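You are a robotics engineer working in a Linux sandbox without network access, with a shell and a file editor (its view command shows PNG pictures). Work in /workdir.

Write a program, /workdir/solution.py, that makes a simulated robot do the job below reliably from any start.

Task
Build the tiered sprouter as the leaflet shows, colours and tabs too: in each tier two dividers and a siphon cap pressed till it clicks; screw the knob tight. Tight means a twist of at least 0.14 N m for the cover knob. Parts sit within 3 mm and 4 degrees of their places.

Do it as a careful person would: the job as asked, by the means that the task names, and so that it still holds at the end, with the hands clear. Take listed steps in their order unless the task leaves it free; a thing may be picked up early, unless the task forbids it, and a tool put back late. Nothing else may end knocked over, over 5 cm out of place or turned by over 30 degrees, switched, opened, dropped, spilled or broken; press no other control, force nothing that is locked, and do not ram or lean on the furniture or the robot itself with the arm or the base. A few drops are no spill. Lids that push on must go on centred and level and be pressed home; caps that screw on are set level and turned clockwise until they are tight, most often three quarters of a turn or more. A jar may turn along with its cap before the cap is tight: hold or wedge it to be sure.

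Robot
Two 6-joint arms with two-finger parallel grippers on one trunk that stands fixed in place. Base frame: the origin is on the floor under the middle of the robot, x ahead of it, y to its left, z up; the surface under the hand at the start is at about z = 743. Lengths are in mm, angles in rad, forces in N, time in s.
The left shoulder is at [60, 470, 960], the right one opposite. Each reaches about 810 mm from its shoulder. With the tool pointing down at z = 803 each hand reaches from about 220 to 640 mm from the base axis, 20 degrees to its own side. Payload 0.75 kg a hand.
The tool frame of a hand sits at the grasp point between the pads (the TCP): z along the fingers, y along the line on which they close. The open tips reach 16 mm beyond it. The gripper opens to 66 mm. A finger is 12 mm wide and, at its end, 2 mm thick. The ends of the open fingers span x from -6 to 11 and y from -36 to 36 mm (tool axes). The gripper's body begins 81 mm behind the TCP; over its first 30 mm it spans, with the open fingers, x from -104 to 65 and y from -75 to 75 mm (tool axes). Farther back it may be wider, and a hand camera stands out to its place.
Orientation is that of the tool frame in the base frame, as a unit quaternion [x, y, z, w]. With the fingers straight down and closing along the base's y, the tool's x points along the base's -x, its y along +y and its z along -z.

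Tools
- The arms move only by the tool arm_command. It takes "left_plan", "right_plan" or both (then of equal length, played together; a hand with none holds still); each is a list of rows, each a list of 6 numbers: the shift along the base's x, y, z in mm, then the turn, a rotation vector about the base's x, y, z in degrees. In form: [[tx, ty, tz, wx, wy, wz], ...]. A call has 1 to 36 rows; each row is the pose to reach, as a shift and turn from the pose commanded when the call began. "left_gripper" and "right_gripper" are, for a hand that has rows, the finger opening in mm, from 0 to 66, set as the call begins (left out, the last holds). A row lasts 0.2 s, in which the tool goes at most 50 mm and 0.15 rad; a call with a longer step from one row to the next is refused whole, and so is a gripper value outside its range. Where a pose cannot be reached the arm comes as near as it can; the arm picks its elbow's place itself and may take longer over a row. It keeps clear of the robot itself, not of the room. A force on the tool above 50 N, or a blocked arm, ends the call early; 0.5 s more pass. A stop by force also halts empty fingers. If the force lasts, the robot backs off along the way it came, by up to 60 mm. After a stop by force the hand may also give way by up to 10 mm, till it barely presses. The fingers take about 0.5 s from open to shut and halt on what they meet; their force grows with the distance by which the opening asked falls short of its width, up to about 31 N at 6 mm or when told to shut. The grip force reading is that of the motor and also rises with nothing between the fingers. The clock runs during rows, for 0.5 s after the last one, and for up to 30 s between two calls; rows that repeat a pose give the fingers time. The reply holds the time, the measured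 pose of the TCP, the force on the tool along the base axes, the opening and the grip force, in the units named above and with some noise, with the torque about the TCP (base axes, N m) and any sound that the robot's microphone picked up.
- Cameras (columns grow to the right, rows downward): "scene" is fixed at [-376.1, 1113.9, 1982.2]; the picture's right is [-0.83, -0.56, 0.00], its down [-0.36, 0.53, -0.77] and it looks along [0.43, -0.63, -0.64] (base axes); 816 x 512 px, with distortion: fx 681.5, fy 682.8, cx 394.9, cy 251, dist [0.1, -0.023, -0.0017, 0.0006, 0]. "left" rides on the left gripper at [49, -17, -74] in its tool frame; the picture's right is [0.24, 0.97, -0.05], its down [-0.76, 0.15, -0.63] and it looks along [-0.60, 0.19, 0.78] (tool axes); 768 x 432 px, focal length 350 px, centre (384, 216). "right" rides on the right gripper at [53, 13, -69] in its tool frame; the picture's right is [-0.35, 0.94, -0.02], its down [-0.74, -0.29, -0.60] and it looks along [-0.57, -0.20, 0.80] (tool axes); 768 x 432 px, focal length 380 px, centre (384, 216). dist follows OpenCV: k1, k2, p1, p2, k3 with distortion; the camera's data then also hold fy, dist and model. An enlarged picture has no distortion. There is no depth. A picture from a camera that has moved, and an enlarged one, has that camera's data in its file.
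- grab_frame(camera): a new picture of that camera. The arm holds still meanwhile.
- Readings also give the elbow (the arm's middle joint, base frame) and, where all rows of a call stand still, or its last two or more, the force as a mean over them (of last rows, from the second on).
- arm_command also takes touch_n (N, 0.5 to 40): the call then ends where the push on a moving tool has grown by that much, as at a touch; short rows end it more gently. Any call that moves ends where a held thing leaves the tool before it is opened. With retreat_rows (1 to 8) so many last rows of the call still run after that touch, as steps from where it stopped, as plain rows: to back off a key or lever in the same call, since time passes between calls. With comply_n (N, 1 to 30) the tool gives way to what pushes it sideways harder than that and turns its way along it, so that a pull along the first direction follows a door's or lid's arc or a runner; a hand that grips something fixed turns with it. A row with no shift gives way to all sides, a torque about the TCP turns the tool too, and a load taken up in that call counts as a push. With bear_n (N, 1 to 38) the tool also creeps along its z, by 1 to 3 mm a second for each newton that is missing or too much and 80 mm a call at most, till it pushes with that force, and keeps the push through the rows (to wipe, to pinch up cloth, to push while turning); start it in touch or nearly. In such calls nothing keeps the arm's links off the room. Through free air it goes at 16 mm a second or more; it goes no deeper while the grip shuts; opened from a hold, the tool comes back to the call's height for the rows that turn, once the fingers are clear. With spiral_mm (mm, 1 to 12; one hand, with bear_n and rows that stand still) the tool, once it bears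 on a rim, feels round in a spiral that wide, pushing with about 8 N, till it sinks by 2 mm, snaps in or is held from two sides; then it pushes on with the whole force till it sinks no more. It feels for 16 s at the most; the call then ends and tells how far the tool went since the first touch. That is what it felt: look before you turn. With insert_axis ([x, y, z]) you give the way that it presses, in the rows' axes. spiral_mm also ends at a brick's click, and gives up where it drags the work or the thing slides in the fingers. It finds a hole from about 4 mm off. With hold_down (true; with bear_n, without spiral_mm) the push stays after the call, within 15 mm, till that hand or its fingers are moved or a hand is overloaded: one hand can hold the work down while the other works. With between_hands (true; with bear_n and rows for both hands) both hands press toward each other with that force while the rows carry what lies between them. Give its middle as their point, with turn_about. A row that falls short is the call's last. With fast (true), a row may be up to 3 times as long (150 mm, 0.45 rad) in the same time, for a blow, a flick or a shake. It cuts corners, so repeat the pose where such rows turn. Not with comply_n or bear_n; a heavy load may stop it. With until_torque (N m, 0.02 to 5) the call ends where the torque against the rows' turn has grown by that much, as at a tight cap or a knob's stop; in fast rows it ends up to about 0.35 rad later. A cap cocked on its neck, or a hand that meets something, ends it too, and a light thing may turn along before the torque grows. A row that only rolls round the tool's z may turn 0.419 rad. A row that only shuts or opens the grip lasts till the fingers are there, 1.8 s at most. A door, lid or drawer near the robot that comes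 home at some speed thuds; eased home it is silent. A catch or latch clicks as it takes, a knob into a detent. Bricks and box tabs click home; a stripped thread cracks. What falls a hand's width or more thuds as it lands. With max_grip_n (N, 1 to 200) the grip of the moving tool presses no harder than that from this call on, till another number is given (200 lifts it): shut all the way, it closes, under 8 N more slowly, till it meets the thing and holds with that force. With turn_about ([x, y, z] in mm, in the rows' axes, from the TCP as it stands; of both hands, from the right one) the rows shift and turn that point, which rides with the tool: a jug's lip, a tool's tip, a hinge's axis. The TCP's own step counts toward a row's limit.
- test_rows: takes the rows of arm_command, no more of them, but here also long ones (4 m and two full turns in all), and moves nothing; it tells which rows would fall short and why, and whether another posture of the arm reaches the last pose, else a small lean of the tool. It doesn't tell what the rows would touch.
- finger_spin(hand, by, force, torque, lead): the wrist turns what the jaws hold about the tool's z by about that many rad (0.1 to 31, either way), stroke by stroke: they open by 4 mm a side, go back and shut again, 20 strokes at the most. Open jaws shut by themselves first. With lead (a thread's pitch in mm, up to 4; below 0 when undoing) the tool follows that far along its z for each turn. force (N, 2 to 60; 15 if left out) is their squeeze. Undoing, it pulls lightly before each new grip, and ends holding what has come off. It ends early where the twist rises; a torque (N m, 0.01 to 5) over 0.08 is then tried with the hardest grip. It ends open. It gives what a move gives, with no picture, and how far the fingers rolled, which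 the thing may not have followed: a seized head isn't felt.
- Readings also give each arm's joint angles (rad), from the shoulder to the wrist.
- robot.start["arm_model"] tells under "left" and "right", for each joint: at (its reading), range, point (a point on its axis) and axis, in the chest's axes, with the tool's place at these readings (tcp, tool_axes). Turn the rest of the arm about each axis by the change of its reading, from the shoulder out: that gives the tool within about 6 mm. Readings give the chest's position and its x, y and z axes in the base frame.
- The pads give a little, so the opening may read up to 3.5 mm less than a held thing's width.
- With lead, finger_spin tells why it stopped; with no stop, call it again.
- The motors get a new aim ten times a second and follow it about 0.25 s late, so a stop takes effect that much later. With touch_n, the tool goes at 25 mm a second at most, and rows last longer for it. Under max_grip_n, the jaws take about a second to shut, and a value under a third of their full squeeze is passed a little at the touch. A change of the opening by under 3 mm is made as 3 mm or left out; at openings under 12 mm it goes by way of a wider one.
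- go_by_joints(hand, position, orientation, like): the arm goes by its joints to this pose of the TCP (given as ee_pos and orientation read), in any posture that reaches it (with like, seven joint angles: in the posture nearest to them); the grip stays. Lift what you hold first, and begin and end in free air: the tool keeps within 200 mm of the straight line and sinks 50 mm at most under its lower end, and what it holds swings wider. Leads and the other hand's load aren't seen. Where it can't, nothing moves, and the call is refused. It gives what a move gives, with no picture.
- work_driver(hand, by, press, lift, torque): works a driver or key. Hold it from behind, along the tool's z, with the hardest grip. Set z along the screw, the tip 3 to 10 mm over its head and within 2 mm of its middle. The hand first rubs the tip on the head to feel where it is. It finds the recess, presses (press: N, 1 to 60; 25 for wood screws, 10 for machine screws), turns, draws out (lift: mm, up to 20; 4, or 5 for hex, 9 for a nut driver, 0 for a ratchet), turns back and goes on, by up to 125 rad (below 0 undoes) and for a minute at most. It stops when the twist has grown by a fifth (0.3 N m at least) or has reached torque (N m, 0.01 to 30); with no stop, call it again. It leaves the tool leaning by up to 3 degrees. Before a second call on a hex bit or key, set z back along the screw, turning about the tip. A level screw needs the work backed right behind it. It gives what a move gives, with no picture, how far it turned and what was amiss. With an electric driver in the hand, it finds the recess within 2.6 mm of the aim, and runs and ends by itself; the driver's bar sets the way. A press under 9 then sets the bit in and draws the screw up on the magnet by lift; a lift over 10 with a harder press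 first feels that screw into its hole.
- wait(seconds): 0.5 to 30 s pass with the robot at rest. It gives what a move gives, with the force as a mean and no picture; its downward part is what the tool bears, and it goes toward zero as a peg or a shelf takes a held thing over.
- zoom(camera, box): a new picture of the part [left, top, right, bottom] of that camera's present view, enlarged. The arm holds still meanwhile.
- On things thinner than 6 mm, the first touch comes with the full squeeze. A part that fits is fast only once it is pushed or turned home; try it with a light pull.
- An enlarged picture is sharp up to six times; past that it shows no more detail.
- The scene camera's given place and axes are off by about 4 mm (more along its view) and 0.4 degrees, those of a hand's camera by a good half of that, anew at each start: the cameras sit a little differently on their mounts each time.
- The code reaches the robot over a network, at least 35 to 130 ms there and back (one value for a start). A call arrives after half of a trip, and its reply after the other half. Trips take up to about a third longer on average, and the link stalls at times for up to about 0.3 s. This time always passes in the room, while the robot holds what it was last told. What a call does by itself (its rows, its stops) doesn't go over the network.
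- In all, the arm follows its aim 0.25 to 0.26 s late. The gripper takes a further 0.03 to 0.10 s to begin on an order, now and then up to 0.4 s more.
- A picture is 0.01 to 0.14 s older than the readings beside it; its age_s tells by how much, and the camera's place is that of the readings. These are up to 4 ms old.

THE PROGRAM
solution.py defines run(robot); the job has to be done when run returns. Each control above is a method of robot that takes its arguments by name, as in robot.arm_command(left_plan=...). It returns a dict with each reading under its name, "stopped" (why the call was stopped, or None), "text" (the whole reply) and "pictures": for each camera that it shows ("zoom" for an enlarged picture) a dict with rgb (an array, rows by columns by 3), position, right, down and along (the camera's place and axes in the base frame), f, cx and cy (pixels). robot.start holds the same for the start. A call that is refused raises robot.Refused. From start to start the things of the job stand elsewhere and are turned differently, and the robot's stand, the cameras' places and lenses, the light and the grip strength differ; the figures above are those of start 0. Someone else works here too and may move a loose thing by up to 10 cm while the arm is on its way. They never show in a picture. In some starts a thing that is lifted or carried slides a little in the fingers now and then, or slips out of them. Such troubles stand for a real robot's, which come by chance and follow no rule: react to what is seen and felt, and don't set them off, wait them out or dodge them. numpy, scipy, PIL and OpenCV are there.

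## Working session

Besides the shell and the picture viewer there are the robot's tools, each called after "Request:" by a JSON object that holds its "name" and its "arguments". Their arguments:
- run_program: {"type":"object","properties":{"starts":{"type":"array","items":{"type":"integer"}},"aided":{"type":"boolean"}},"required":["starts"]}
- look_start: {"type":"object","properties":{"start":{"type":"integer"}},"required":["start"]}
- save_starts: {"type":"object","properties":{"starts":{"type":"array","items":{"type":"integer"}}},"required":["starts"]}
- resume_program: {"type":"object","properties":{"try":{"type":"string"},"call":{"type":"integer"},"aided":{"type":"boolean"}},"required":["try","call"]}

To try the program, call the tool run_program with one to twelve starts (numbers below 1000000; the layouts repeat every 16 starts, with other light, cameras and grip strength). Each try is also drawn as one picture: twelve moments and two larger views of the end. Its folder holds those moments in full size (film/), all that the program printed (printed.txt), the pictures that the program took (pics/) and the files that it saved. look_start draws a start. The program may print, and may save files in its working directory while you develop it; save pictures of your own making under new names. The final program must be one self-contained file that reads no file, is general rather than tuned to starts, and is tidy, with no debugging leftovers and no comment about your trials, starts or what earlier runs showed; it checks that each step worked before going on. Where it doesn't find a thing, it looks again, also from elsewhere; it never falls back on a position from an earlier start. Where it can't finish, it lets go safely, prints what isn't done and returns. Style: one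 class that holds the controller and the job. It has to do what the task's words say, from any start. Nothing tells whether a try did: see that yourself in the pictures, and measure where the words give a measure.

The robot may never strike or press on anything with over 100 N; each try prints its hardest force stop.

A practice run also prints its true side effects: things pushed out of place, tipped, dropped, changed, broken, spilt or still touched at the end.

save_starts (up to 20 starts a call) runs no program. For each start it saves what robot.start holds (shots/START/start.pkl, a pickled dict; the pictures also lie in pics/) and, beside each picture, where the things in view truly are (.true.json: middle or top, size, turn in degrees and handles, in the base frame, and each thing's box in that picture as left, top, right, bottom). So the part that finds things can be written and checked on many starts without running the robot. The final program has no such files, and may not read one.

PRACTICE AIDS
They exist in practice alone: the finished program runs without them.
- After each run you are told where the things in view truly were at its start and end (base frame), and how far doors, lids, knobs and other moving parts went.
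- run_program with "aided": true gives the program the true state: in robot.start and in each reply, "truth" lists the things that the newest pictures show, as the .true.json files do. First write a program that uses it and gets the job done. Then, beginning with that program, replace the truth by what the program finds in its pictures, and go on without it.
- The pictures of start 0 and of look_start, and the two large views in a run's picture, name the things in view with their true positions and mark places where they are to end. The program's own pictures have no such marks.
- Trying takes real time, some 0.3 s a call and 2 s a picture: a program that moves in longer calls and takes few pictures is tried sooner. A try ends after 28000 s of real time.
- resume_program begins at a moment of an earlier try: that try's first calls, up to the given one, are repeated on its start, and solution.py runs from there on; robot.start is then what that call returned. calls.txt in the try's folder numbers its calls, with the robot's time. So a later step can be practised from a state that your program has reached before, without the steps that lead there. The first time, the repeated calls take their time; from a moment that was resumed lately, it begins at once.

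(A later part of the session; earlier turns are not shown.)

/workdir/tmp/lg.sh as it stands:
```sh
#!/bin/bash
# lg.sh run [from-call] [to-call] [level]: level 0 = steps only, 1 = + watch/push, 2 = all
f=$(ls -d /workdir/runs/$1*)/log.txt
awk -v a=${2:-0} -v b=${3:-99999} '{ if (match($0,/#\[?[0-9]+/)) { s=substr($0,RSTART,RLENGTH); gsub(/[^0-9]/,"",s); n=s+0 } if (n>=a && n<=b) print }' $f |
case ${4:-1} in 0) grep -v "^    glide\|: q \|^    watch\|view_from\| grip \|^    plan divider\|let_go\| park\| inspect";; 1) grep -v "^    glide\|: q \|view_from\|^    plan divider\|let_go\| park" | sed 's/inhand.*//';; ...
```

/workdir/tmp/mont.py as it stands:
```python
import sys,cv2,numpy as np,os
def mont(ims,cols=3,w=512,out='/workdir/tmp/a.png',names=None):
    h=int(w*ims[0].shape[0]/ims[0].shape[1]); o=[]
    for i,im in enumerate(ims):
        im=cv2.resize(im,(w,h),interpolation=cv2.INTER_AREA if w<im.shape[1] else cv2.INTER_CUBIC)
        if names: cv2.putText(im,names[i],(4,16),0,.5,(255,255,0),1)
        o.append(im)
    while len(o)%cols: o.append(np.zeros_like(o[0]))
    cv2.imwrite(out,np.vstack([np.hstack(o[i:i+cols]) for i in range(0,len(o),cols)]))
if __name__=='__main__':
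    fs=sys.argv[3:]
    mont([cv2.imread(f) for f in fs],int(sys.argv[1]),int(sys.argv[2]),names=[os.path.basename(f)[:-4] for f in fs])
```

```bash
cd /workdir; W=150 tmp/lg.sh 049_start78 46 53 2 | grep "divider"; W=150 tmp/lg.sh 049_start84 81 112 2 | grep -v "glide" | head -60; python3 tmp/mont.py 2 760 runs/049_start78/ov/{0048,0050}.jpg $(ls runs/049_start84/ov/008[5-9].jpg runs/049_start84/ov/009*.jpg | head -4)
```

```text
  #[48] r divider 1: q 0.98 sc 0.76 sh 1.00 su 0 at [ 412. -352.  757.] err [-3.6 -1.8  0.7] yaw -1.0 tilt 0.0/0
  #[48] r divider 2: q 0.98 sc 0.73 sh 1.00 su 0 at [ 554. -314.  757.] err [-4.5 -3.4  0.6] yaw -0.8 tilt 0.0/0
  #[48] r divider 3: q 0.98 sc 0.73 sh 1.00 su 36 at [ 555. -315.  757.] err [-4.4 -3.9  0.7] yaw -0.8 tilt 0.0/0
  #[48] r divider 3: q 0.97 sc 0.71 sh 1.00 su 0 at [ 563. -254.  757.] err [-3.6 -4.4  0.6] yaw -1.0 tilt 0.0/0
  #[48] r divider 4: q 0.98 sc 0.73 sh 0.67 su 1 at [ 402. -331.  757.] err [-3.9 -2.9  0.5] yaw -0.3 tilt 0.0/0
  #[50] r divider 5: q 0.98 sc 0.81 sh 0.42 su 4 at [ 558. -293.  757.] err [-4.5 -4.   0.7] yaw -1.1 tilt 0.0/0
  #[52] r divider 5: q 0.50 sc 0.54 sh 1.00 su 0 at [ 222. -468.  757.] err [-193.6 -117.5    1. ] yaw -86.1 tilt 0.0/0
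  #[52] r divider 5: q 0.98 sc 0.70 sh 1.00 su 0 at [ 397. -261.  757.] err [-3.9 -2.6  0.8] yaw -0.9 tilt 0.0/0
  #[52] r divider 6: q 0.97 sc 0.96 sh 1.00 su 32 at [ 554. -315.  757.] err [-4.5 -3.6  0.9] yaw -0.6 tilt 0.0/0
  #[81] l base: q 0.94 sc 0.82 sh 0.96 su 1 at [342. -19. 759.] err [-0.3  1.  -1.8] yaw 0.2 tilt 0.2/0
#81 t=178 add ['green tier'] base [0.0, 0.0, 36.0]
    plan green tier: right cost 1.9 tilts 0 0 w 2.5 goal [342. -20. 775.] lean 0 yaw 165 cpu 0.0
#81 t=178 view_from left [341.48, -19.96, 768.67] 310 40 -1.05 .
#82 t=180 pick .
  #[84] r green tier: q 0.24 sc 0.57 sh 0.28 su 1 at [ 518. -300.  766.] err [ 1.1  2.6 -2.6] yaw -0.3 tilt 0.0/0
#84 t=184 lose green tier
  #84 pick FAILED
#84 t=184 search ['green tier'] .
#84 t=184 view_from right [516.5, -309.76, 745.66] 330 68
  #[86] r green tier: q 0.91 sc 0.72 sh 0.94 su 1 at [ 520. -300.  762.] err [ 2.7  3.2 -6.7] yaw 0.6 tilt 2.5/0
#86 t=187 inspect green tier
#86 t=187 view_from right [517.96, -309.06, 762.0] 260 62 0.34
  #[88] r green tier: q 0.79 sc 0.65 sh 0.71 su 7 at [ 518. -301.  764.] err [ 1.3  2.3 -4.9] yaw 0.6 tilt 1.3/0
    mark green tier 0.0 1.0  
#88 t=190 view_from right [516.61, -309.96, 763.9] 260 62 1.24
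  #[90] r green tier: q 0.80 sc 0.79 sh 0.94 su 7 at [ 518. -301.  765.] err [ 1.4  2.5 -3.7] yaw 0.6 tilt 0.4/0
#90 t=193 view_from right [516.72, -309.8, 765.22] 260 62 -0.56
  #[92] r green tier: q 0.97 sc 0.67 sh 0.69 su 2 at [ 518. -300.  766.] err [ 1.1  2.7 -3.1] yaw 0.6 tilt 0.3/0
#92 t=198 view_from left [516.35, -309.55, 765.85] 260 62 -1.04
  #92 view_from FAILED
#92 t=198 view_from right [516.35, -309.55, 765.85] 260 62 2.14
  #[94] r green tier: q 0.96 sc 0.78 sh 0.76 su 1 at [ 518. -300.  766.] err [ 0.9  2.8 -3.4] yaw 0.5 tilt 0.2/0
#94 t=203 view_from left [516.22, -309.45, 765.59] 260 62 -0.14
  #94 view_from FAILED
#94 t=203 lose green tier
  #94 inspect FAILED
#94 t=203 restage []
#94 t=203 search ['green tier'] .
#94 t=203 view_from right [516.22, -309.45, 745.97] 330 68
  #[96] r base: q 0.98 sc 0.61 sh 0.60 su 0 at [342. -19. 760.] err [-0.5  1.1 -1.5] yaw 0.2 tilt 0.2/0
#96 t=205 view_from right [450.0, -300.0, 746.0] 330 68
  #[98] r yellow tier: q 0.99 sc 0.65 sh 0.57 su 0 at [ 360. -286.  767.] err [ 0.6  0.9 -1.9] yaw 0.7 tilt 0.0/0
  #[98] r base: q 0.99 sc 0.64 sh 0.55 su 0 at [341. -19. 760.] err [-0.5  1.4 -1.4] yaw 0.2 tilt 0.2/0
#98 t=208 view_from right [560.0, -390.0, 746.01] 330 68
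#100 t=211 view_from right [540.0, -220.0, 746.01] 330 68
  #[102] r cover: q 0.93 sc 0.54 sh 0.69 su 0 at [559. 152. 762.] err [-0.1  1.8 -1.8] yaw -0.2 tilt 0.1/0
  #[102] r green tier: q 0.90 sc 0.77 sh 0.44 su 0 at [ 518. -300.  766.] err [ 1.1  2.9 -2.6] yaw 0.5 tilt 0.6/0
#102 t=214 view_from right [430.0, -410.0, 746.0] 330 68
  #[104] r yellow tier: q 0.99 sc 0.66 sh 0.83 su 0 at [ 360. -286.  767.] err [ 0.5  0.8 -2. ] yaw 0.7 tilt 0.1/0
  #[104] r green tier: q 0.77 sc 0.73 sh 0.53 su 0 at [ 519. -300.  765.] err [ 1.7  3.4 -3.6] yaw 0.5 tilt 0.8/0
#104 t=218 inspect green tier
#104 t=218 view_from right [516.97, -308.84, 765.36] 260 62 0.34
  #[106] r green tier: q 0.91 sc 0.68 sh 0.72 su 2 at [ 518. -301.  767.] err [ 1.4  2.3 -2.5] yaw 0.6 tilt 0.2/0
    mark green tier 0.0 1.0  
#106 t=222 view_from right [516.67, -309.95, 766.54] 260 62 1.24
  #[108] r green tier: q 0.87 sc 0.81 sh 0.94 su 0 at [ 518. -301.  767.] err [ 1.5  2.4 -2.5] yaw 0.6 tilt 0.2/0
#108 t=225 view_from right [516.76, -309.86, 766.53] 260 62 -0.56
  #[110] r green tier: q 0.98 sc 0.68 sh 0.69 su 1 at [ 518. -300.  767.] err [ 1.4  2.5 -2.4] yaw 0.6 tilt 0.2/0
#110 t=230 view_from left [516.73, -309.75, 766.58] 260 62 -1.04
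  #110 view_from FAILED
#110 t=230 view_from right [516.73, -309.75, 766.58] 260 62 2.14
  #[112] r green tier: q 0.96 sc 0.78 sh 0.75 su 1 at [ 518. -300.  766.] err [ 1.3  2.7 -2.7] yaw 0.6 tilt 0.2/0
#112 t=235 view_from left [516.55, -309.58, 766.31] 260 62 -0.14
  #112 view_from FAILED
#112 t=235 lose green tier
  #112 inspect FAILED
#112 t=235 restage []
#112 t=235 search ['green tier'] .
#112 t=235 view_from right [516.55, -309.58, 746.17] 330 68
```

View /workdir/tmp/a.png

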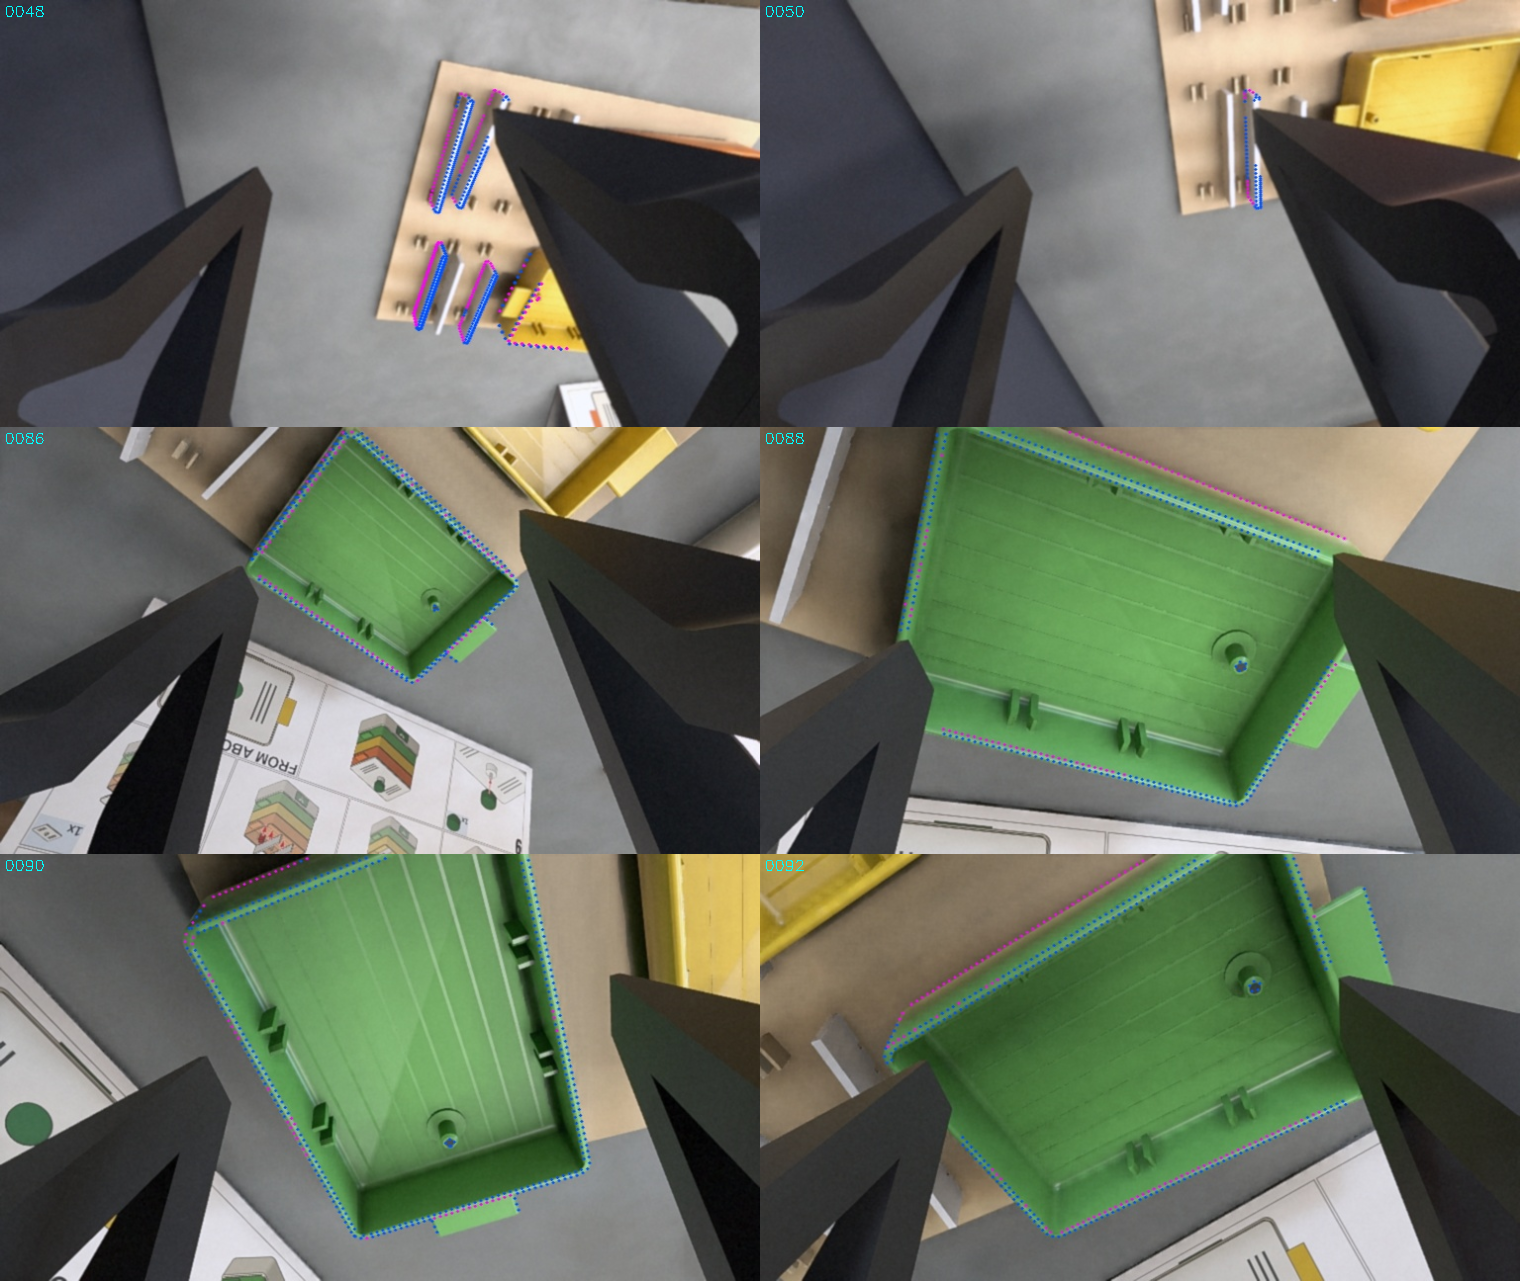

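```bash
cd /workdir; ls dev; wc -l dev/p*.py; cat dev/p4*.py
```

```text
dbg.py
fit0.py
kin.py
p1.py
p2.py
p3.py
p4.py
p5.py
p6.py
   478 dev/p1.py
   446 dev/p2.py
   289 dev/p3.py
   155 dev/p4.py
   543 dev/p5.py
   158 dev/p6.py
  2069 total

    # ------------------------------------------------------------ finding the parts

    def begin(self):
        """Measures the colour casts of wide and of enlarged pictures, and takes each hand to a known commanded pose."""
        for arm in self.arms:
            enlarged = self.robot.zoom(camera=arm.name, box=[16, 9, 752, 423])['pictures']['zoom']
            arm.gains[:] = [colour_gains([picture['rgb']]) for picture in (self.robot.start['pictures'][arm.name], enlarged)]
            pose = shift(*arm.shoulder) @ turn(Z, -.5 * np.sign(arm.shoulder[Y])) @ shift(290, 0, 45) @ DOWN
            self.go_by_joints(arm, joints_for(arm.shoulder, pose)[0])

    def nearest_arm(self, point):
        return self.left if point[Y] > 0 else self.right

    @staticmethod
    def outward(arm, point):
        return np.arctan2(point[Y] - arm.shoulder[Y], point[X] - arm.shoulder[X])

    def get_bearings(self, view, things):
        """Corrects the camera's place by those of the things that are known and in view."""
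        shares = {thing.name: self.sight(view, thing).share for thing in self.known(things)}
        found = []
        for thing in sorted(self.known(things), key=lambda t: (t.tone == 'white') * .3 - shares[t.name]):
            if shares[thing.name] > .5:
                if self.track(thing, [view], least=.72) or (not found and self.relocate(thing, view)):
                    found.append(thing)
                    if thing is not self.cover and not thing.fitted:
                        self.check_mark(thing, view)
        return found

    def scan(self, arm, wanted=()):
        """Takes a wide picture, gets its bearings from the known things in it, and looks for the wanted ones."""
        view = self.look(arm)
        if self.doubt > 1:
            self.album.append(view)
            for finger in arm.fingers.values():
                self.track(finger, [view])
        self.study(view, wanted)

    def study(self, view, wanted):
        self.get_bearings(view, self.large)
        self.discover(view, wanted)
        if self.doubt == 1:
            self.map_ground(view)

    def search(self, things, places):
        """Looks over the table, place by place, till the things are known."""
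        for place in places:
            if len(self.known(things)) == len(things):
                return True
            arm = self.nearest_arm(place)
            if self.view_from(arm, (*place, self.level(self.board)), 330, 68):
                self.scan(arm, things)
        return len(self.known(things)) == len(things)

    def check_mark(self, thing, view):
        """Adds the view's vote on which way round a thing is, by where its label, tab or notches are or are not."""
        against = np.zeros(2)
        for side, placing in enumerate(self.placing(thing) @ BOTH_WAYS):
            mark = apply(placing, LABEL if thing is self.base else NOTCHES if thing is self.fallen else TAB)
            seen, spread = self.in_sight(view, mark), np.linalg.eigvalsh(np.cov(project(view, mark)[0].T)).min()
            if thing.model is TIER:
                against[side] = (spread > 7) * np.mean(seen * (1 - toned(view, mark, thing.tone)))
            elif thing is self.fallen and seen.sum() > 3:
                levels = [tone_measures(colours_at(view, mark[seen] + aside * placing[:3, Y])[None], 'white')[1]
                          for aside in (-4, 4, -1, 0, 1)]
                against[side] = ramp(np.median(np.min(levels[:2], 0) - np.min(levels[2:], 0)), .12, .04)
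            elif thing is self.base and spread > 35 and seen.mean() > .8:
                wall = apply(placing, BESIDE_LABEL)
                red, green, _ = np.log(np.median(colours_at(view, mark) + 3, 0) / np.median(colours_at(view, wall) + 3, 0))
                if self.in_sight(view, wall).mean() > .8:
                    against[[side, 1 - side]] += ramp(2 * green - 3 * red, .7, np.array([.4, 1]))
        if against.max() > .7 and against.min() < .45:
            thing.votes += against[1] - against[0]
            if thing.votes < 0:
                thing.home, thing.votes = thing.home @ BOTH_WAYS[1], -thing.votes
            thing.checked = thing.votes > 1.2

    def right_end_shown(self, view, pose):
        """Whether the view shows the knob's green top or its brass hub, as it should at this pose."""
        facing = unit(view.pose[:3, 3] - pose[:3, 3]) @ pose[:3, Z]
        end = apply(self.placing(self.knob, pose), circle(6, KNOB.height * (facing > 0)))
        return abs(facing) < .5 or (toned(view, end, 'dark green').mean() > .3) == (facing > 0)

    def check_stance(self, thing, view):
        """Settles how a round thing lies, if one way explains a close view clearly better than all others."""
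        near = self.middle(thing)
        poses = [self.pose(thing)]
        poses += [pose for stance in thing.model.stances[:2] for pose in self.spot(view, thing, stance, near, 22)[:1]]
        poses += [pose @ self.sized(thing.model.stances[2]) for pose in poses]
        if thing is self.knob:
            poses = [pose for pose in poses if self.right_end_shown(view, pose)]
        results = self.try_poses(thing, view, poses, least=.5)
        rivals = [result.score for result in results if result.pose[:3, Z] @ results[0].pose[:3, Z] < .9]
        thing.checked = bool(results) and results[0].score > max([.7, *rivals]) + .05
        return bool(results)

    def inspect(self, thing):
        """Looks at a thing from several sides till it is clear which way round it is."""
        near, is_round = self.nearest_arm(self.middle(thing)), thing.model.twins is None
        for arm, swing in ((near, 0), (near, .9), (near, -.9), (self.other(near), 0), (near, 1.8), (self.other(near), .9)):
            point = self.middle(thing)
            bearing, elevation = self.outward(arm, point) + swing, 62
            if thing is self.base:
                across = self.pose(thing)[:3, Y] * np.sign(self.pose(thing)[:3, Y] @ (point - arm.shoulder))
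                point, bearing, elevation = point - 58 * across, np.arctan2(across[Y], across[X]) + swing / 3, 45
            if self.view_from(arm, point, 260 if thing in self.large else 170, elevation, bearing):
                view = self.look(arm, [thing], 20)
                if is_round:
                    self.check_stance(thing, view)
                elif self.track(thing, [view]):
                    self.check_mark(thing, view)
            if thing.checked:
                return True
        self.lose(thing)
        return False

    def survey(self):
        """Finds all parts. Views of the large ones from several sides tell the parts' size and the arms' errors."""
        self.doubt = 4
        self.search(self.large, MIDDLE_PLACES + LEFT_PLACES + RIGHT_PLACES)
        for arm in self.arms:
            self.park(self.other(arm))
            for thing in self.known(self.large):
                point = self.middle(thing)
                if thing is self.base or self.nearest_arm(point) is arm:
                    for swing, distance in ((-.9, 300), (.9, 250)):
                        if self.view_from(arm, point, distance, 60, self.outward(arm, point) + swing):
                            self.scan(arm, self.large)
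            if self.view_from(arm, (330, 0, self.level(self.table)), 330, 65):
                self.scan(arm)
        latest = self.reply
        for self.doubt in (2, 1):
            for view in self.album:
                self.read(view.reply)
                self.study(view, ())
        self.read(latest)
        for arm in self.arms:
            arm.gains = arm.gains * colour_gains([view.rgb for view in self.album if view.arm is arm])
        self.album.clear()
        self.search(self.dividers, RIGHT_PLACES + MIDDLE_PLACES + LEFT_PLACES)
        self.search([*self.caps, self.knob], LEFT_PLACES + MIDDLE_PLACES + RIGHT_PLACES)

    def find(self, thing):
        """Looks for a thing that isn't known, first where it was last, and makes sure which way round it is."""
        if not thing.known and thing.missed < 2:
            near = self.middle(thing)[:2]
            places = sorted(MIDDLE_PLACES + LEFT_PLACES + RIGHT_PLACES, key=lambda place: norm(place - near))
            thing.missed += not self.search([thing], [near] * thing.disturbed + places)
        return thing.known and (thing.checked or thing.model in (COVER, DIVIDER) or self.inspect(thing))

    def lose(self, thing):
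        """The thing isn't where it was thought to be."""
        self.put(thing, self.table, self.pose(thing), (1, 1, 1, 0, 0, 0))
        thing.known, thing.checked, thing.votes, thing.disturbed = False, False, 0., True
```

```bash
cd /workdir; cat dev/p2*.py
```

```text
MAP_LOW, MAP_HIGH, MAP_CELL = np.array([160., -600.]), np.array([800., 620.]), 4.
CELLS = np.dstack(np.meshgrid(*map(np.arange, MAP_LOW, MAP_HIGH, [MAP_CELL] * 2), indexing='ij'))
TABLE, BOARD = 1, 2
FORECOURT = block((0, 430), (-700, 700), (0,))[:, :2]
MIDDLE_PLACES = [(400, 220), (400, -240), (420, 10), (540, 220), (540, -220), (310, 250), (310, -270), (330, -10),
                 (580, -10)]
LEFT_PLACES = [(340, 390), (560, 370), (230, 430), (680, 300), (470, 520), (300, 170), (450, 330)]
RIGHT_PLACES = [(430, -410), (560, -390), (320, -450), (450, -540), (450, -300)]
WANDER = np.array([1.2, 1.2, 1.2, .005, .005, .005])
FEELERS = np.array([(0, 0), (0, 0), (0, 1), (0, -1), (1, 0), (-1, 0), (0, 0), (1.2, 1.2), (-1.2, -1.2), (1.2, -1.2),
                    (-1.2, 1.2)])
SPREADS = (1, 1.4, 2, 1, 1.4)
ROLL, TIGHT = 2.65, .14
SKID = np.array([1, 1, 0, 0, 0, .01])
SEATED = (.8, .8, .2, .001, .001, .007)
SLIDE = np.array([.4, .03, .4, .002, .015, .002])


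class Builder:
    """Finds the parts, plans the moves and builds the sprouter."""

    def __init__(self, robot):
        self.robot = robot
        self.state, self.covariance = np.zeros(0), np.zeros((0, 0))
        self.unknowns([.05])
        self.table = self.node(None, shift(z=743), (0, 0, 9, 0, 0, 0))
        self.board = self.node(self.table, shift(z=8.2), (0, 0, .5, 0, 0, 0))
        self.left, self.right = self.arms = [self.new_arm(name) for name in SHOULDERS]
        self.base = self.part('base', BASE, 'white')
        self.tiers = [self.part(f'{colour} tier', TIER, colour) for colour in ('green', 'yellow', 'orange')]
        self.cover = self.part('cover', COVER, 'white')
        self.dividers = [self.part(f'divider {n}', DIVIDER, 'white') for n in range(1, 7)]
        self.caps = [self.part(f'siphon cap {n}', CAP, 'red') for n in range(1, 4)]
        self.knob = self.part('knob', KNOB, 'greenish')
        self.fallen = self.part('fallen divider', FALLEN, 'white')
        self.large = [*self.tiers, self.cover, self.base]
        self.parts = [*self.large, *self.dividers, *self.caps, self.knob]
        self.ground_votes = np.zeros((3, *CELLS.shape[:2]))
        self.area = block((420, 430), (-200, 200), (0,))[:, :2]
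        self.reply, self.doubt, self.album, self.sounds = robot.start, 1., [], ''
        self.read(robot.start)

    # ------------------------------------------------------------ what is known

    def unknowns(self, deviations):
        """Adds entries to the filter's state and returns their indices."""
        at = np.arange(len(deviations)) + len(self.state)
        self.state = np.pad(self.state, (0, len(at)))
        self.covariance = np.pad(self.covariance, (0, len(at)))
        self.covariance[at, at] = np.square(deviations)
        return at

    def node(self, parent, home, deviations=(0,) * 6, name=None, **traits):
        """A frame that rides on its parent: at its home, but for six entries of the state."""
        at = self.unknowns(deviations)
        return Record(name=name or f'frame {at[0]}', parent=parent, home=home, at=at, **traits)

    def part(self, name, model, tone):
        return self.node(self.table, np.eye(4), name=name, model=model, tone=tone, sized=True, known=False,
                         checked=False, votes=0., disturbed=False, doubted=False, fitted=False, missed=0, fumbles=0)

    def new_arm(self, name):
        start, picture = self.robot.start, self.robot.start['pictures'][name]
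        tool = rigid(Rotation.from_quat(start[f'{name}_orientation']).as_matrix(), start[f'{name}_ee_pos'])
        mount = inv(tool) @ rigid(np.transpose([picture[k] for k in ('right', 'down', 'along')]), picture['position'])
        ray = unit(TIP - mount[:3, 3])
        side = unit(np.cross((0, 1, 0), ray))
        arm = self.node(None, np.eye(4), WANDER, name, shoulder=SHOULDERS[name], joints=None, aim=None, held=None,
                        bound_for=[], parked=False, adrift=False,
                        bias=np.zeros((2, 6)), opening=OPEN, width=OPEN, force=np.zeros(3), f=picture['f'],
                        gains=np.ones((2, 3), 'f4'),
                        gaze=rigid(np.transpose([side, np.cross(ray, side), ray]), mount[:3, 3]))
        arm.errors = self.unknowns([.015, .015, .02, .05, .05, .05] + [0, .01, .01, .005, .005, 0] + [8, 8, 8])
        arm.camera = self.node(arm, mount, (1.8, 1.8, 2.2, .003, .003, .003))
        arm.fingers = {side: self.node(arm, np.eye(4), (.3, .2, .3, 0, 0, 0), model=model, tone='black', sized=False)
                       for side, model in FINGERS.items()}
        arm.body = self.node(arm, np.eye(4), model=gripper_body(mount), sized=False)
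        return arm

    def size(self, thing=None):
        """The parts' size against the nominal one."""
        return 1 + self.state[0] if thing is None or thing.sized else 1.

    def sized(self, poses):
        poses = np.array(poses)
        poses[..., :3, 3] *= self.size()
        return poses

    def frame(self, node):
        """A node's pose in the room, and the twist that each entry of the state gives it."""
        outer, motion = np.eye(4), np.zeros((6, len(self.state)))
        if node.parent:
            outer, motion = self.frame(node.parent)
        elif node in self.arms:
            offsets, sag, stand = np.split(self.state[node.errors], [6, 12])
            frames = links(node.shoulder + stand, node.joints + offsets + sag * node.load)
            outer, columns = frames[-1], joint_twists(frames)
            motion[:, node.errors] = np.c_[columns, columns * node.load, np.eye(6, 3)]
        pose = outer @ nudged(node.home, self.state[node.at])
        motion[:3, node.at[:3]] = outer[:3, :3]
        motion[:, node.at[3:]] = twists(outer[:3, :3].T, pose[:3, 3])
        return pose, motion

    def pose(self, node):
        return self.frame(node)[0]

    def placing(self, thing, pose=None):
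        """Takes the model's points into the room."""
        return (self.pose(thing) if pose is None else pose) @ np.diag([self.size(thing)] * 3 + [1])

    def middle(self, thing, pose=None):
        return apply(self.placing(thing, pose), (0, 0, thing.model.height / 2))

    def level(self, surface):
        return self.pose(surface)[Z, 3]

    def put(self, thing, parent, pose, deviations, pivot=None):
        """From now on the thing rides on the parent, about at this pose."""
        thing.parent, thing.home, thing.known = parent, inv(self.pose(parent)) @ pose, True
        self.state[thing.at] = self.covariance[thing.at] = self.covariance[:, thing.at] = 0
        self.loosen(thing, deviations, pivot)

    def loosen(self, thing, deviations, pivot=None):
        """The thing may have shifted, and turned about the pivot or its middle, by so much (in its parent's axes)."""
        pivot = self.middle(thing) if pivot is None else pivot
        lever = (self.pose(thing)[:3, 3] - pivot) @ self.pose(thing.parent)[:3, :3]
        spread = np.eye(6)
        spread[:3, 3:] = np.cross(np.eye(3), lever).T
        spread *= deviations
        self.covariance[np.ix_(thing.at, thing.at)] += spread @ spread.T

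    def anchor(self, thing, camera):
        """The thing's place on the ground was taken from the camera's, so it shares the errors of that."""
        (pose, own), (eye, motion) = self.frame(thing), self.frame(camera)
        slopes = at_point(own - motion, self.middle(thing))
        ray = pose[:3, 3] - eye[:3, 3]
        slopes = np.vstack([slopes[:2] - np.outer(ray[:2] / ray[Z], slopes[Z]), slopes[5]])
        at, mixing = thing.at[[X, Y, 5]], np.eye(len(self.state))
        mixing[at] = 2 * mixing[at] - np.linalg.solve(slopes[:, at], slopes)
        self.covariance = mixing @ self.covariance @ mixing.T

    def remember(self, thing):
        return self.state.copy(), self.covariance.copy(), thing.parent, thing.home, getattr(thing, 'known', True)

    def recall(self, thing, memory):
        state, covariance, thing.parent, thing.home, thing.known = memory
        self.state, self.covariance = state.copy(), covariance.copy()

    def known(self, things=None):
        return [thing for thing in ([*self.parts, self.fallen] if things is None else things) if thing.known]

    # ------------------------------------------------------------ seeing

    def look(self, arm, things=(), margin=15.):
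        """A picture of the arm's camera, enlarged round the things."""
        view = Record(arm=arm, reply=self.reply, pose=self.pose(arm.camera), f=arm.f, centre=np.array([384., 216.]),
                      size=(768, 432))
        box = None
        if things:
            pixels, local = project(view, np.vstack([apply(self.placing(t), t.model.corners) for t in things]))
            pad = margin * view.f / np.maximum(local[:, 2:], 30)
            low, high = np.clip([(pixels - pad).min(0), (pixels + pad).max(0)], 0, view.size)
            half = view.centre * max(.2, *((high - low) / view.size))
            middle = np.clip((low + high) / 2, half, view.size - half)
            if half[0] < 350:
                box = np.rint([*(middle - half), *(middle + half)]).astype(int).tolist()
        reply = self.robot.zoom(camera=arm.name, box=box) if box else self.robot.grab_frame(camera=arm.name)
        picture = reply['pictures']['zoom' if box else arm.name]
        view.rgb = cv2.GaussianBlur(np.asarray(picture['rgb'], 'f4'), (0, 0), .7) * arm.gains[1 if box else 0]
        view.f, view.size = picture['f'], view.rgb.shape[1::-1]
        view.centre = np.array([picture['cx'], picture['cy']]) - .5
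        return view

    def occluders(self, view):
        fingers = [finger for arm in self.arms for finger in arm.fingers.values()]
        return [*self.known(), *fingers, self.other(view.arm).body]

    def in_sight(self, view, points, but=None):
        """Which points of the room lie in the picture with nothing known in front of them."""
        view.pose = self.pose(view.arm.camera)
        eye = view.pose[:3, 3]
        pixels, local = project(view, points)
        seen = in_picture(view, pixels) & (local[:, Z] > 10)
        rays = unit(points - eye)
        for other in self.occluders(view):
            placing = self.placing(other)
            passing = norm(np.cross(rays[seen], placing[:3, 3] - eye), axis=1)
            if other is not but and (passing < 1.5 * other.model.radius).any():
                seen[seen] = ~hidden_by(other.model, apply(inv(placing), points[seen]), apply(inv(placing), eye))
        return seen

    def sight(self, view, thing):
        """The points of the thing's edges that the view should show."""
        placing, edges = self.placing(thing), thing.model.edges
        eye = apply(inv(placing), self.pose(view.arm.camera)[:3, 3])
        points, directions, numbers = edge_points(thing.model, eye, view.f, 6)
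        seen = self.in_sight(view, apply(placing, points), None if thing.sized else thing)
        sure, convex = np.array([(edge.sure, edge.convex) for edge in edges])[numbers].T
        tones = np.array([edge.tone or thing.tone for edge in edges])[numbers]
        loose = thing.parent in (self.table, self.board)
        if thing.model is DIVIDER and not loose:
            sure = convex & ((abs(unit(eye)[X]) > .3) | (points[:, Z] > 20))
        if thing.model is DIVIDER and thing.parent in self.arms:
            tones[convex] = 'grey'
        if thing.model in (CAP, KNOB) and not loose:
            tones[convex] = 'ruddy' if thing.model is CAP else 'dark'
        if thing.model is TIER and loose:
            facing = abs((np.cross(directions, (0, 0, 1)) * unit(eye - points)).sum(1))
            sure &= (facing > .45) | (points[:, Z] > TIER.height - 2)
        backed = hidden_by(thing.model, points, 2 * points - eye)
        if thing.model is TIER and thing.parent in self.tiers:
            backed &= (numbers > 0) | (points[:, Z] > 9)
        useless = np.where(backed, convex, np.isin(tones, ('light', 'crease')))
        sure, seen = sure & ~useless, seen & ~useless
        pixels, onward = (project(view, apply(placing, p[seen]))[0] for p in (points, points + .1 * directions))
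        return Record(view=view, thing=thing, points=points[seen], pixels=pixels, numbers=numbers[seen],
                      normals=unit(onward - pixels)[:, ::-1] * (-1, 1), sure=sure[seen], share=seen[sure].mean(),
                      tones=tones[seen])

    def slopes(self, sight):
        """How far the sight's points now lie along their normals, how that changes with the state, and px per mm."""
        view, size = sight.view, self.size(sight.thing)
        (pose, own), (view.pose, camera) = self.frame(sight.thing), self.frame(view.arm.camera)
        places = apply(pose, sight.points * size)
        pixels, local = project(view, places)
        scale = view.f / np.maximum(local[:, Z], 1)
        pull = np.c_[sight.normals, -(sight.normals * (pixels - view.centre)).sum(1) / view.f]
        pull = pull * scale[:, None] @ view.pose[:3, :3].T
        slopes = np.c_[pull, np.cross(places, pull)] @ (own - camera)
        slopes[:, 0] = sight.thing.sized * (pull * (places - pose[:3, 3])).sum(1) / size
        return ((pixels - sight.pixels) * sight.normals).sum(1), slopes, scale

    def match(self, sight, most):
        """Notes the likeliest edges near each point of a sight, as far out as it may be wrong."""
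        slopes = self.slopes(sight)[1][::4]
        doubt = np.sqrt(((slopes @ self.covariance) * slopes).sum(1).max())
        sight.reach = int(min(most, 3 * doubt + 7)) // 2 * 2
        evidence, places = edge_evidence(sight.view.rgb, sight.pixels, sight.normals, sight.tones, sight.reach)
        evidence[~sight.sure] *= most < 10
        sight.slide = sight.normals @ best_slide(evidence, sight.normals, sight.reach) if most > 20 else 0
        best = np.argsort(-evidence, 1)[:, :5]
        sight.evidence, sight.places = np.take_along_axis(evidence, best, 1), np.take_along_axis(places, best, 1)

    def fit(self, thing, views, guess=0):
        """Updates the filter so that the thing's model lies on the views' edges, and tells how well it does."""
        prior, self.state = self.state, self.state + guess
        for most in (48, 16, 8, 4):
            sights = [sight for sight in (self.sight(view, thing) for view in views) if sight.sure.sum() > 7]
            if not sights:
                return Record(quality=0., score=0., share=0., surprise=0., sights=[])
            for sight in sights:
                self.match(sight, most)
            for step, narrowing in enumerate((3, 4, 5, 6.5)):
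                normal, pull = 0, 0
                for sight in sights:
                    moved, slopes, scale = self.slopes(sight)
                    blur = np.hypot(max(sight.reach / narrowing, .9), .12 * scale)
                    misses = sight.places - moved[:, None]
                    offsets = misses - np.reshape(sight.slide, (-1, 1)) * (step == 0)
                    odds = sight.evidence * np.exp(-.5 * (offsets / blur[:, None]) ** 2)
                    total = odds.sum(1)
                    sight.weights = 1.12 * total / (total + .12)
                    variance = self.doubt ** 2 + blur ** 2 / 2 + (.25 * scale) ** 2
                    trust = sight.weights * min(1, 70 / len(total)) / variance
                    normal = normal + slopes.T @ (slopes * trust[:, None])
                    pull = pull + slopes.T @ (trust * (odds * misses).sum(1) / (total + 1e-9))
                used = np.flatnonzero(np.diag(normal))
                square = np.ix_(used, used)
                gain = inv(np.eye(len(used)) + normal[square] @ self.covariance[square])
                force = gain @ (pull + normal @ (self.state - prior))[used]
                self.state = prior + self.covariance[:, used] @ force
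        surprise = force @ self.covariance[square] @ force
        shrunk = self.covariance - self.covariance[:, used] @ gain @ normal[square] @ self.covariance[used]
        self.covariance = (shrunk + shrunk.T) / 2
        counts = np.array([min(sight.sure.sum(), 60) for sight in sights]) + 1e-9
        supports = [support(sight.weights[sight.sure], sight.normals[sight.sure]) for sight in sights]
        return Record(quality=np.average(supports, weights=counts), surprise=surprise, sights=sights,
                      score=np.mean(np.concatenate([sight.weights for sight in sights])),
                      share=max(sight.share for sight in sights))

    def track(self, thing, views, slack=None, least=.6, guess=0):
        """Looks for the thing close to where it is thought to be. Nothing is learnt unless it is found."""
        memory = self.remember(thing)
        if slack is not None:
            self.loosen(thing, slack, apply(self.pose(thing.parent), TIP) if thing.parent in self.arms else None)
        result = self.fit(thing, views, guess)
        found = max(result.quality, result.score - .2) > least and result.surprise < 30
        if not found:
            self.recall(thing, memory)
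        return found

    def track_held(self, thing, views, slack=1.):
        """Tracks a thing in the fingers, also if it has slid down or swung between them."""
        if self.track(thing, views, slack * SLIDE, .6):
            return True
        arm, memory, results = thing.parent, self.remember(thing), []
        tips = self.pose(arm) @ shift(*TIP)
        down = unit(-tips[Z, :3] * (1, 0, 1))
        slides = product(shift(*np.outer(down, (0, 6, 12, 18))), turn(Y, (0, -.2, .2)))
        for pose in tips @ slides @ inv(tips) @ self.pose(thing):
            self.put(thing, arm, pose, 1.5 * thing.model.play, tips[:3, 3])
            result = self.fit(thing, views)
            results.append(((result.quality + result.score) / 2 - (result.surprise / 55) ** 2, self.remember(thing)))
            self.recall(thing, memory)
        quality, memory = max(results, key=lambda result: result[0])
        if quality > .5:
            self.recall(thing, memory)
        return quality > .5

    def relocate(self, thing, view, radius=70.):
        """Tracks a thing that the view may show farther from its place than a fit reaches."""
        stance = shift(z=(self.level(thing) - self.level(self.resting(thing)[0])) / self.size())
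        for found in self.spot(view, thing, stance, self.middle(thing), radius)[:1]:
            (pose, own), camera = self.frame(thing), self.frame(view.arm.camera)[1]
            miss = min((change_between(pose, found @ twin) for twin in BOTH_WAYS), key=lambda miss: abs(miss[5]))
            slopes = at_point(own - camera, pose[:3, 3])
            spread = slopes @ self.covariance @ slopes.T + np.diag(np.square((3, 3, 6, .2, .2, .05)))
            return self.track(thing, [view], least=.72, guess=self.covariance @ slopes.T @ np.linalg.solve(spread, miss))
        return None

    def resting(self, thing):
        """The surface on which a loose thing is expected, and by how much its height and its lean may differ."""
        if thing.model.twins is None:
            return self.board, 6., .25 if thing.model is KNOB else .05
        if thing is self.base:
            return self.table, .5, .002
        if thing is self.fallen:
            return self.board, 14., .25
        return (self.board, 7., .06) if thing.disturbed else (self.board, .5, .002)

    def try_poses(self, thing, view, poses, slack=4., least=.7, share=.45):
        """Fits a loose thing from each of the poses and keeps the best fit, if it is good. Returns the good fits."""
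        memory, results = self.remember(thing), []
        surface, rise, tipped = self.resting(thing)
        for pose in poses:
            self.put(thing, surface, pose, (slack, slack, rise, tipped, tipped, min(slack / thing.model.radius, .25)))
            self.anchor(thing, view.arm.camera)
            result = self.fit(thing, [view])
            result.memory, result.pose = self.remember(thing), self.pose(thing)
            self.recall(thing, memory)
            if min(result.quality, result.score + .2) > least and result.surprise < 30 and result.share > share:
                results.append(result)
        results.sort(key=lambda result: -result.score)
        if results:
            self.recall(thing, results[0].memory)
        return results

    def uncovered(self, view, but=None):
        """Mask of the pixels that show neither a finger nor a known thing."""
        view.pose = self.pose(view.arm.camera)
        mask = np.ones(view.size[::-1], 'u1')
        for thing in self.occluders(view):
            if thing is not but and not (but is self.fallen and thing.model is TIER):
                placing = self.placing(thing)
                for solid in thing.model.solids:
                    pixels, local = project(view, apply(placing, solid))
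                    if local[:, Z].min() > 0 or thing.parent is view.arm:
                        fill_hull(mask, pixels, 0)
        return cv2.erode(mask, np.ones((5, 5)))

    def likeness(self, view, thing, free):
        """For each pixel: from 1 where it looks like the thing to -1 where it doesn't. White counts by contrast."""
        sure, level = tone_measures(view.rgb, thing.tone)
        width = int(14 * view.f / (view.pose[Z, 3] - self.level(self.board))) | 1
        if thing.model is DIVIDER:
            sure = sure * ramp(cv2.morphologyEx(level, cv2.MORPH_TOPHAT, np.ones((width, width))), .08, .3)
        elif thing.tone == 'white':
            nearby, count = (cv2.blur(image.astype('f4'), (3 * width // 2,) * 2) for image in (level * free, free))
            sure = sure * ramp(level - nearby / (count + 1e-6), -.04, .04)
        return (2 * sure - 1) * free

    def spot(self, view, thing, stance, near=None, radius=150.):
        """Poses, best first, in which the thing would explain a patch of the view, resting in this stance."""
        model, cell, ground = thing.model, thing.model.cell, self.level(self.resting(thing)[0])
        likeness = self.likeness(view, thing, self.uncovered(view, thing))
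        eye = view.pose[:3, 3]
        near, radius = (eye[:2], 1.5 * (eye[Z] - ground)) if near is None else (near[:2], radius)
        low, high = np.maximum(near - radius, MAP_LOW), np.minimum(near + radius, MAP_HIGH)
        if (high - low).min() < 20:
            return []
        yaws = model.yaws[:1] if model.twins is None and abs(stance[Z, Z]) > .9 else model.yaws
        turned = turn(Z, yaws) @ self.sized(stance)
        solids = [apply(self.placing(thing, turned), solid) for solid in model.ridges or model.solids]
        z = ground + max(solid[..., Z].max() for solid in solids)
        half, tile = int((1.15 * model.radius + 1.3 * min(model.height, 30)) / cell), int(100 / cell)
        flat = from_above(view, cv2.blur(likeness, (2, 2)), low - half * cell, high + half * cell, cell, z)
        scores, which = np.zeros((2, len(flat) - 2 * half, flat.shape[1] - 2 * half))
        for i, j in np.mgrid[:len(scores):tile, :scores.shape[1]:tile].reshape(2, -1).T:
            patch = flat[i:i + tile + 2 * half, j:j + tile + 2 * half]
            place = np.array([*(low + cell * (np.array([i, j]) + np.array(patch.shape) / 2 - half)), ground])
            for k in range(len(yaws)):
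                inside = np.zeros((2 * half + 1,) * 2, 'f4')
                for solid in solids:
                    rays = solid[k] + place - eye
                    shadow = (eye + rays * ((z - eye[Z]) / rays[:, 2:]) - place)[:, :2]
                    fill_hull(inside, shadow[:, ::-1] / cell + half, 1)
                if (patch > 0).sum() < .3 * inside.sum():
                    break
                rim = cv2.dilate(inside, np.ones((7, 7))) - inside
                score = cv2.matchTemplate(patch, .6 * inside / inside.sum() - .4 * rim / rim.sum(), cv2.TM_CCORR)
                here = np.s_[i:i + tile, j:j + tile]
                which[here][score > scores[here]] = k
                scores[here] = np.maximum(score, scores[here])
        poses = []
        while scores.max() > .33 and len(poses) < 9:
            peak = np.unravel_index(scores.argmax(), scores.shape)
            k = int(which[peak])
            poses.append(shift(*(low + cell * np.array(peak)), ground) @ turned[k])
            footprint = np.vstack([solid[k] for solid in solids])[:, None] * 1.5 + circle(4, 0, count=6)
            fill_hull(scores, (footprint.reshape(-1, 3)[:, :2] / cell + peak)[:, ::-1], 0)
        return poses

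    def discover(self, view, things, near=None, radius=150.):
        """Looks all over the view for those of the things that aren't known."""
        for kind in {(thing.model.name, thing.tone): thing for thing in things if not thing.known}.values():
            missing = [t for t in things if t.model is kind.model and t.tone == kind.tone and not t.known]
            poses = [pose for stance in kind.model.stances for pose in self.spot(view, kind, stance, near, radius)]
            failures = 0
            while missing and poses and failures < 3:
                close = [norm(self.middle(kind, pose) - self.middle(kind, poses[0])) < 12 for pose in poses]
                rivals = [pose for pose, is_close in zip(poses, close) if is_close]
                poses = [pose for pose, is_close in zip(poses, close) if not is_close]
                if self.try_poses(missing[0], view, rivals, share=.6 if kind.tone == 'white' else .5):
                    missing.pop(0)
                else:
                    failures += 1

    def map_ground(self, view):
        """Notes where the view shows bare table, bare board or something else."""
        free = self.uncovered(view)
        z = self.level(self.table) + 4
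        rgb = from_above(view, cv2.blur(view.rgb, (3, 3)), MAP_LOW, MAP_HIGH, MAP_CELL, z) + 1
        distance = norm(CELLS - view.pose[:2, 3], axis=2) / (view.pose[Z, 3] - z)
        seen = (from_above(view, free, MAP_LOW, MAP_HIGH, MAP_CELL, z) > .99) & (distance < 1.4)
        warmth = np.log(rgb[..., 0] / rgb[..., 2])
        inner = seen & (CELLS[..., X] > 340) & (self.beyond(CELLS) < 60)
        if inner.sum() < 500:
            return
        grey = np.median(rgb[inner & (warmth < np.percentile(warmth[inner], 5) + .12)], 0)
        warmth -= np.log(grey[0] / grey[2])
        light = rgb.sum(2) / grey.sum()
        kind = np.where((abs(warmth) < .16) & (light > .55) & (light < 1.5), TABLE,
                        np.where((warmth > .2) & (warmth < .9) & (light > .8), BOARD, 0))
        for k, votes in enumerate(self.ground_votes):
            votes += (seen & (kind == k)) / (1 + distance ** 2)
```

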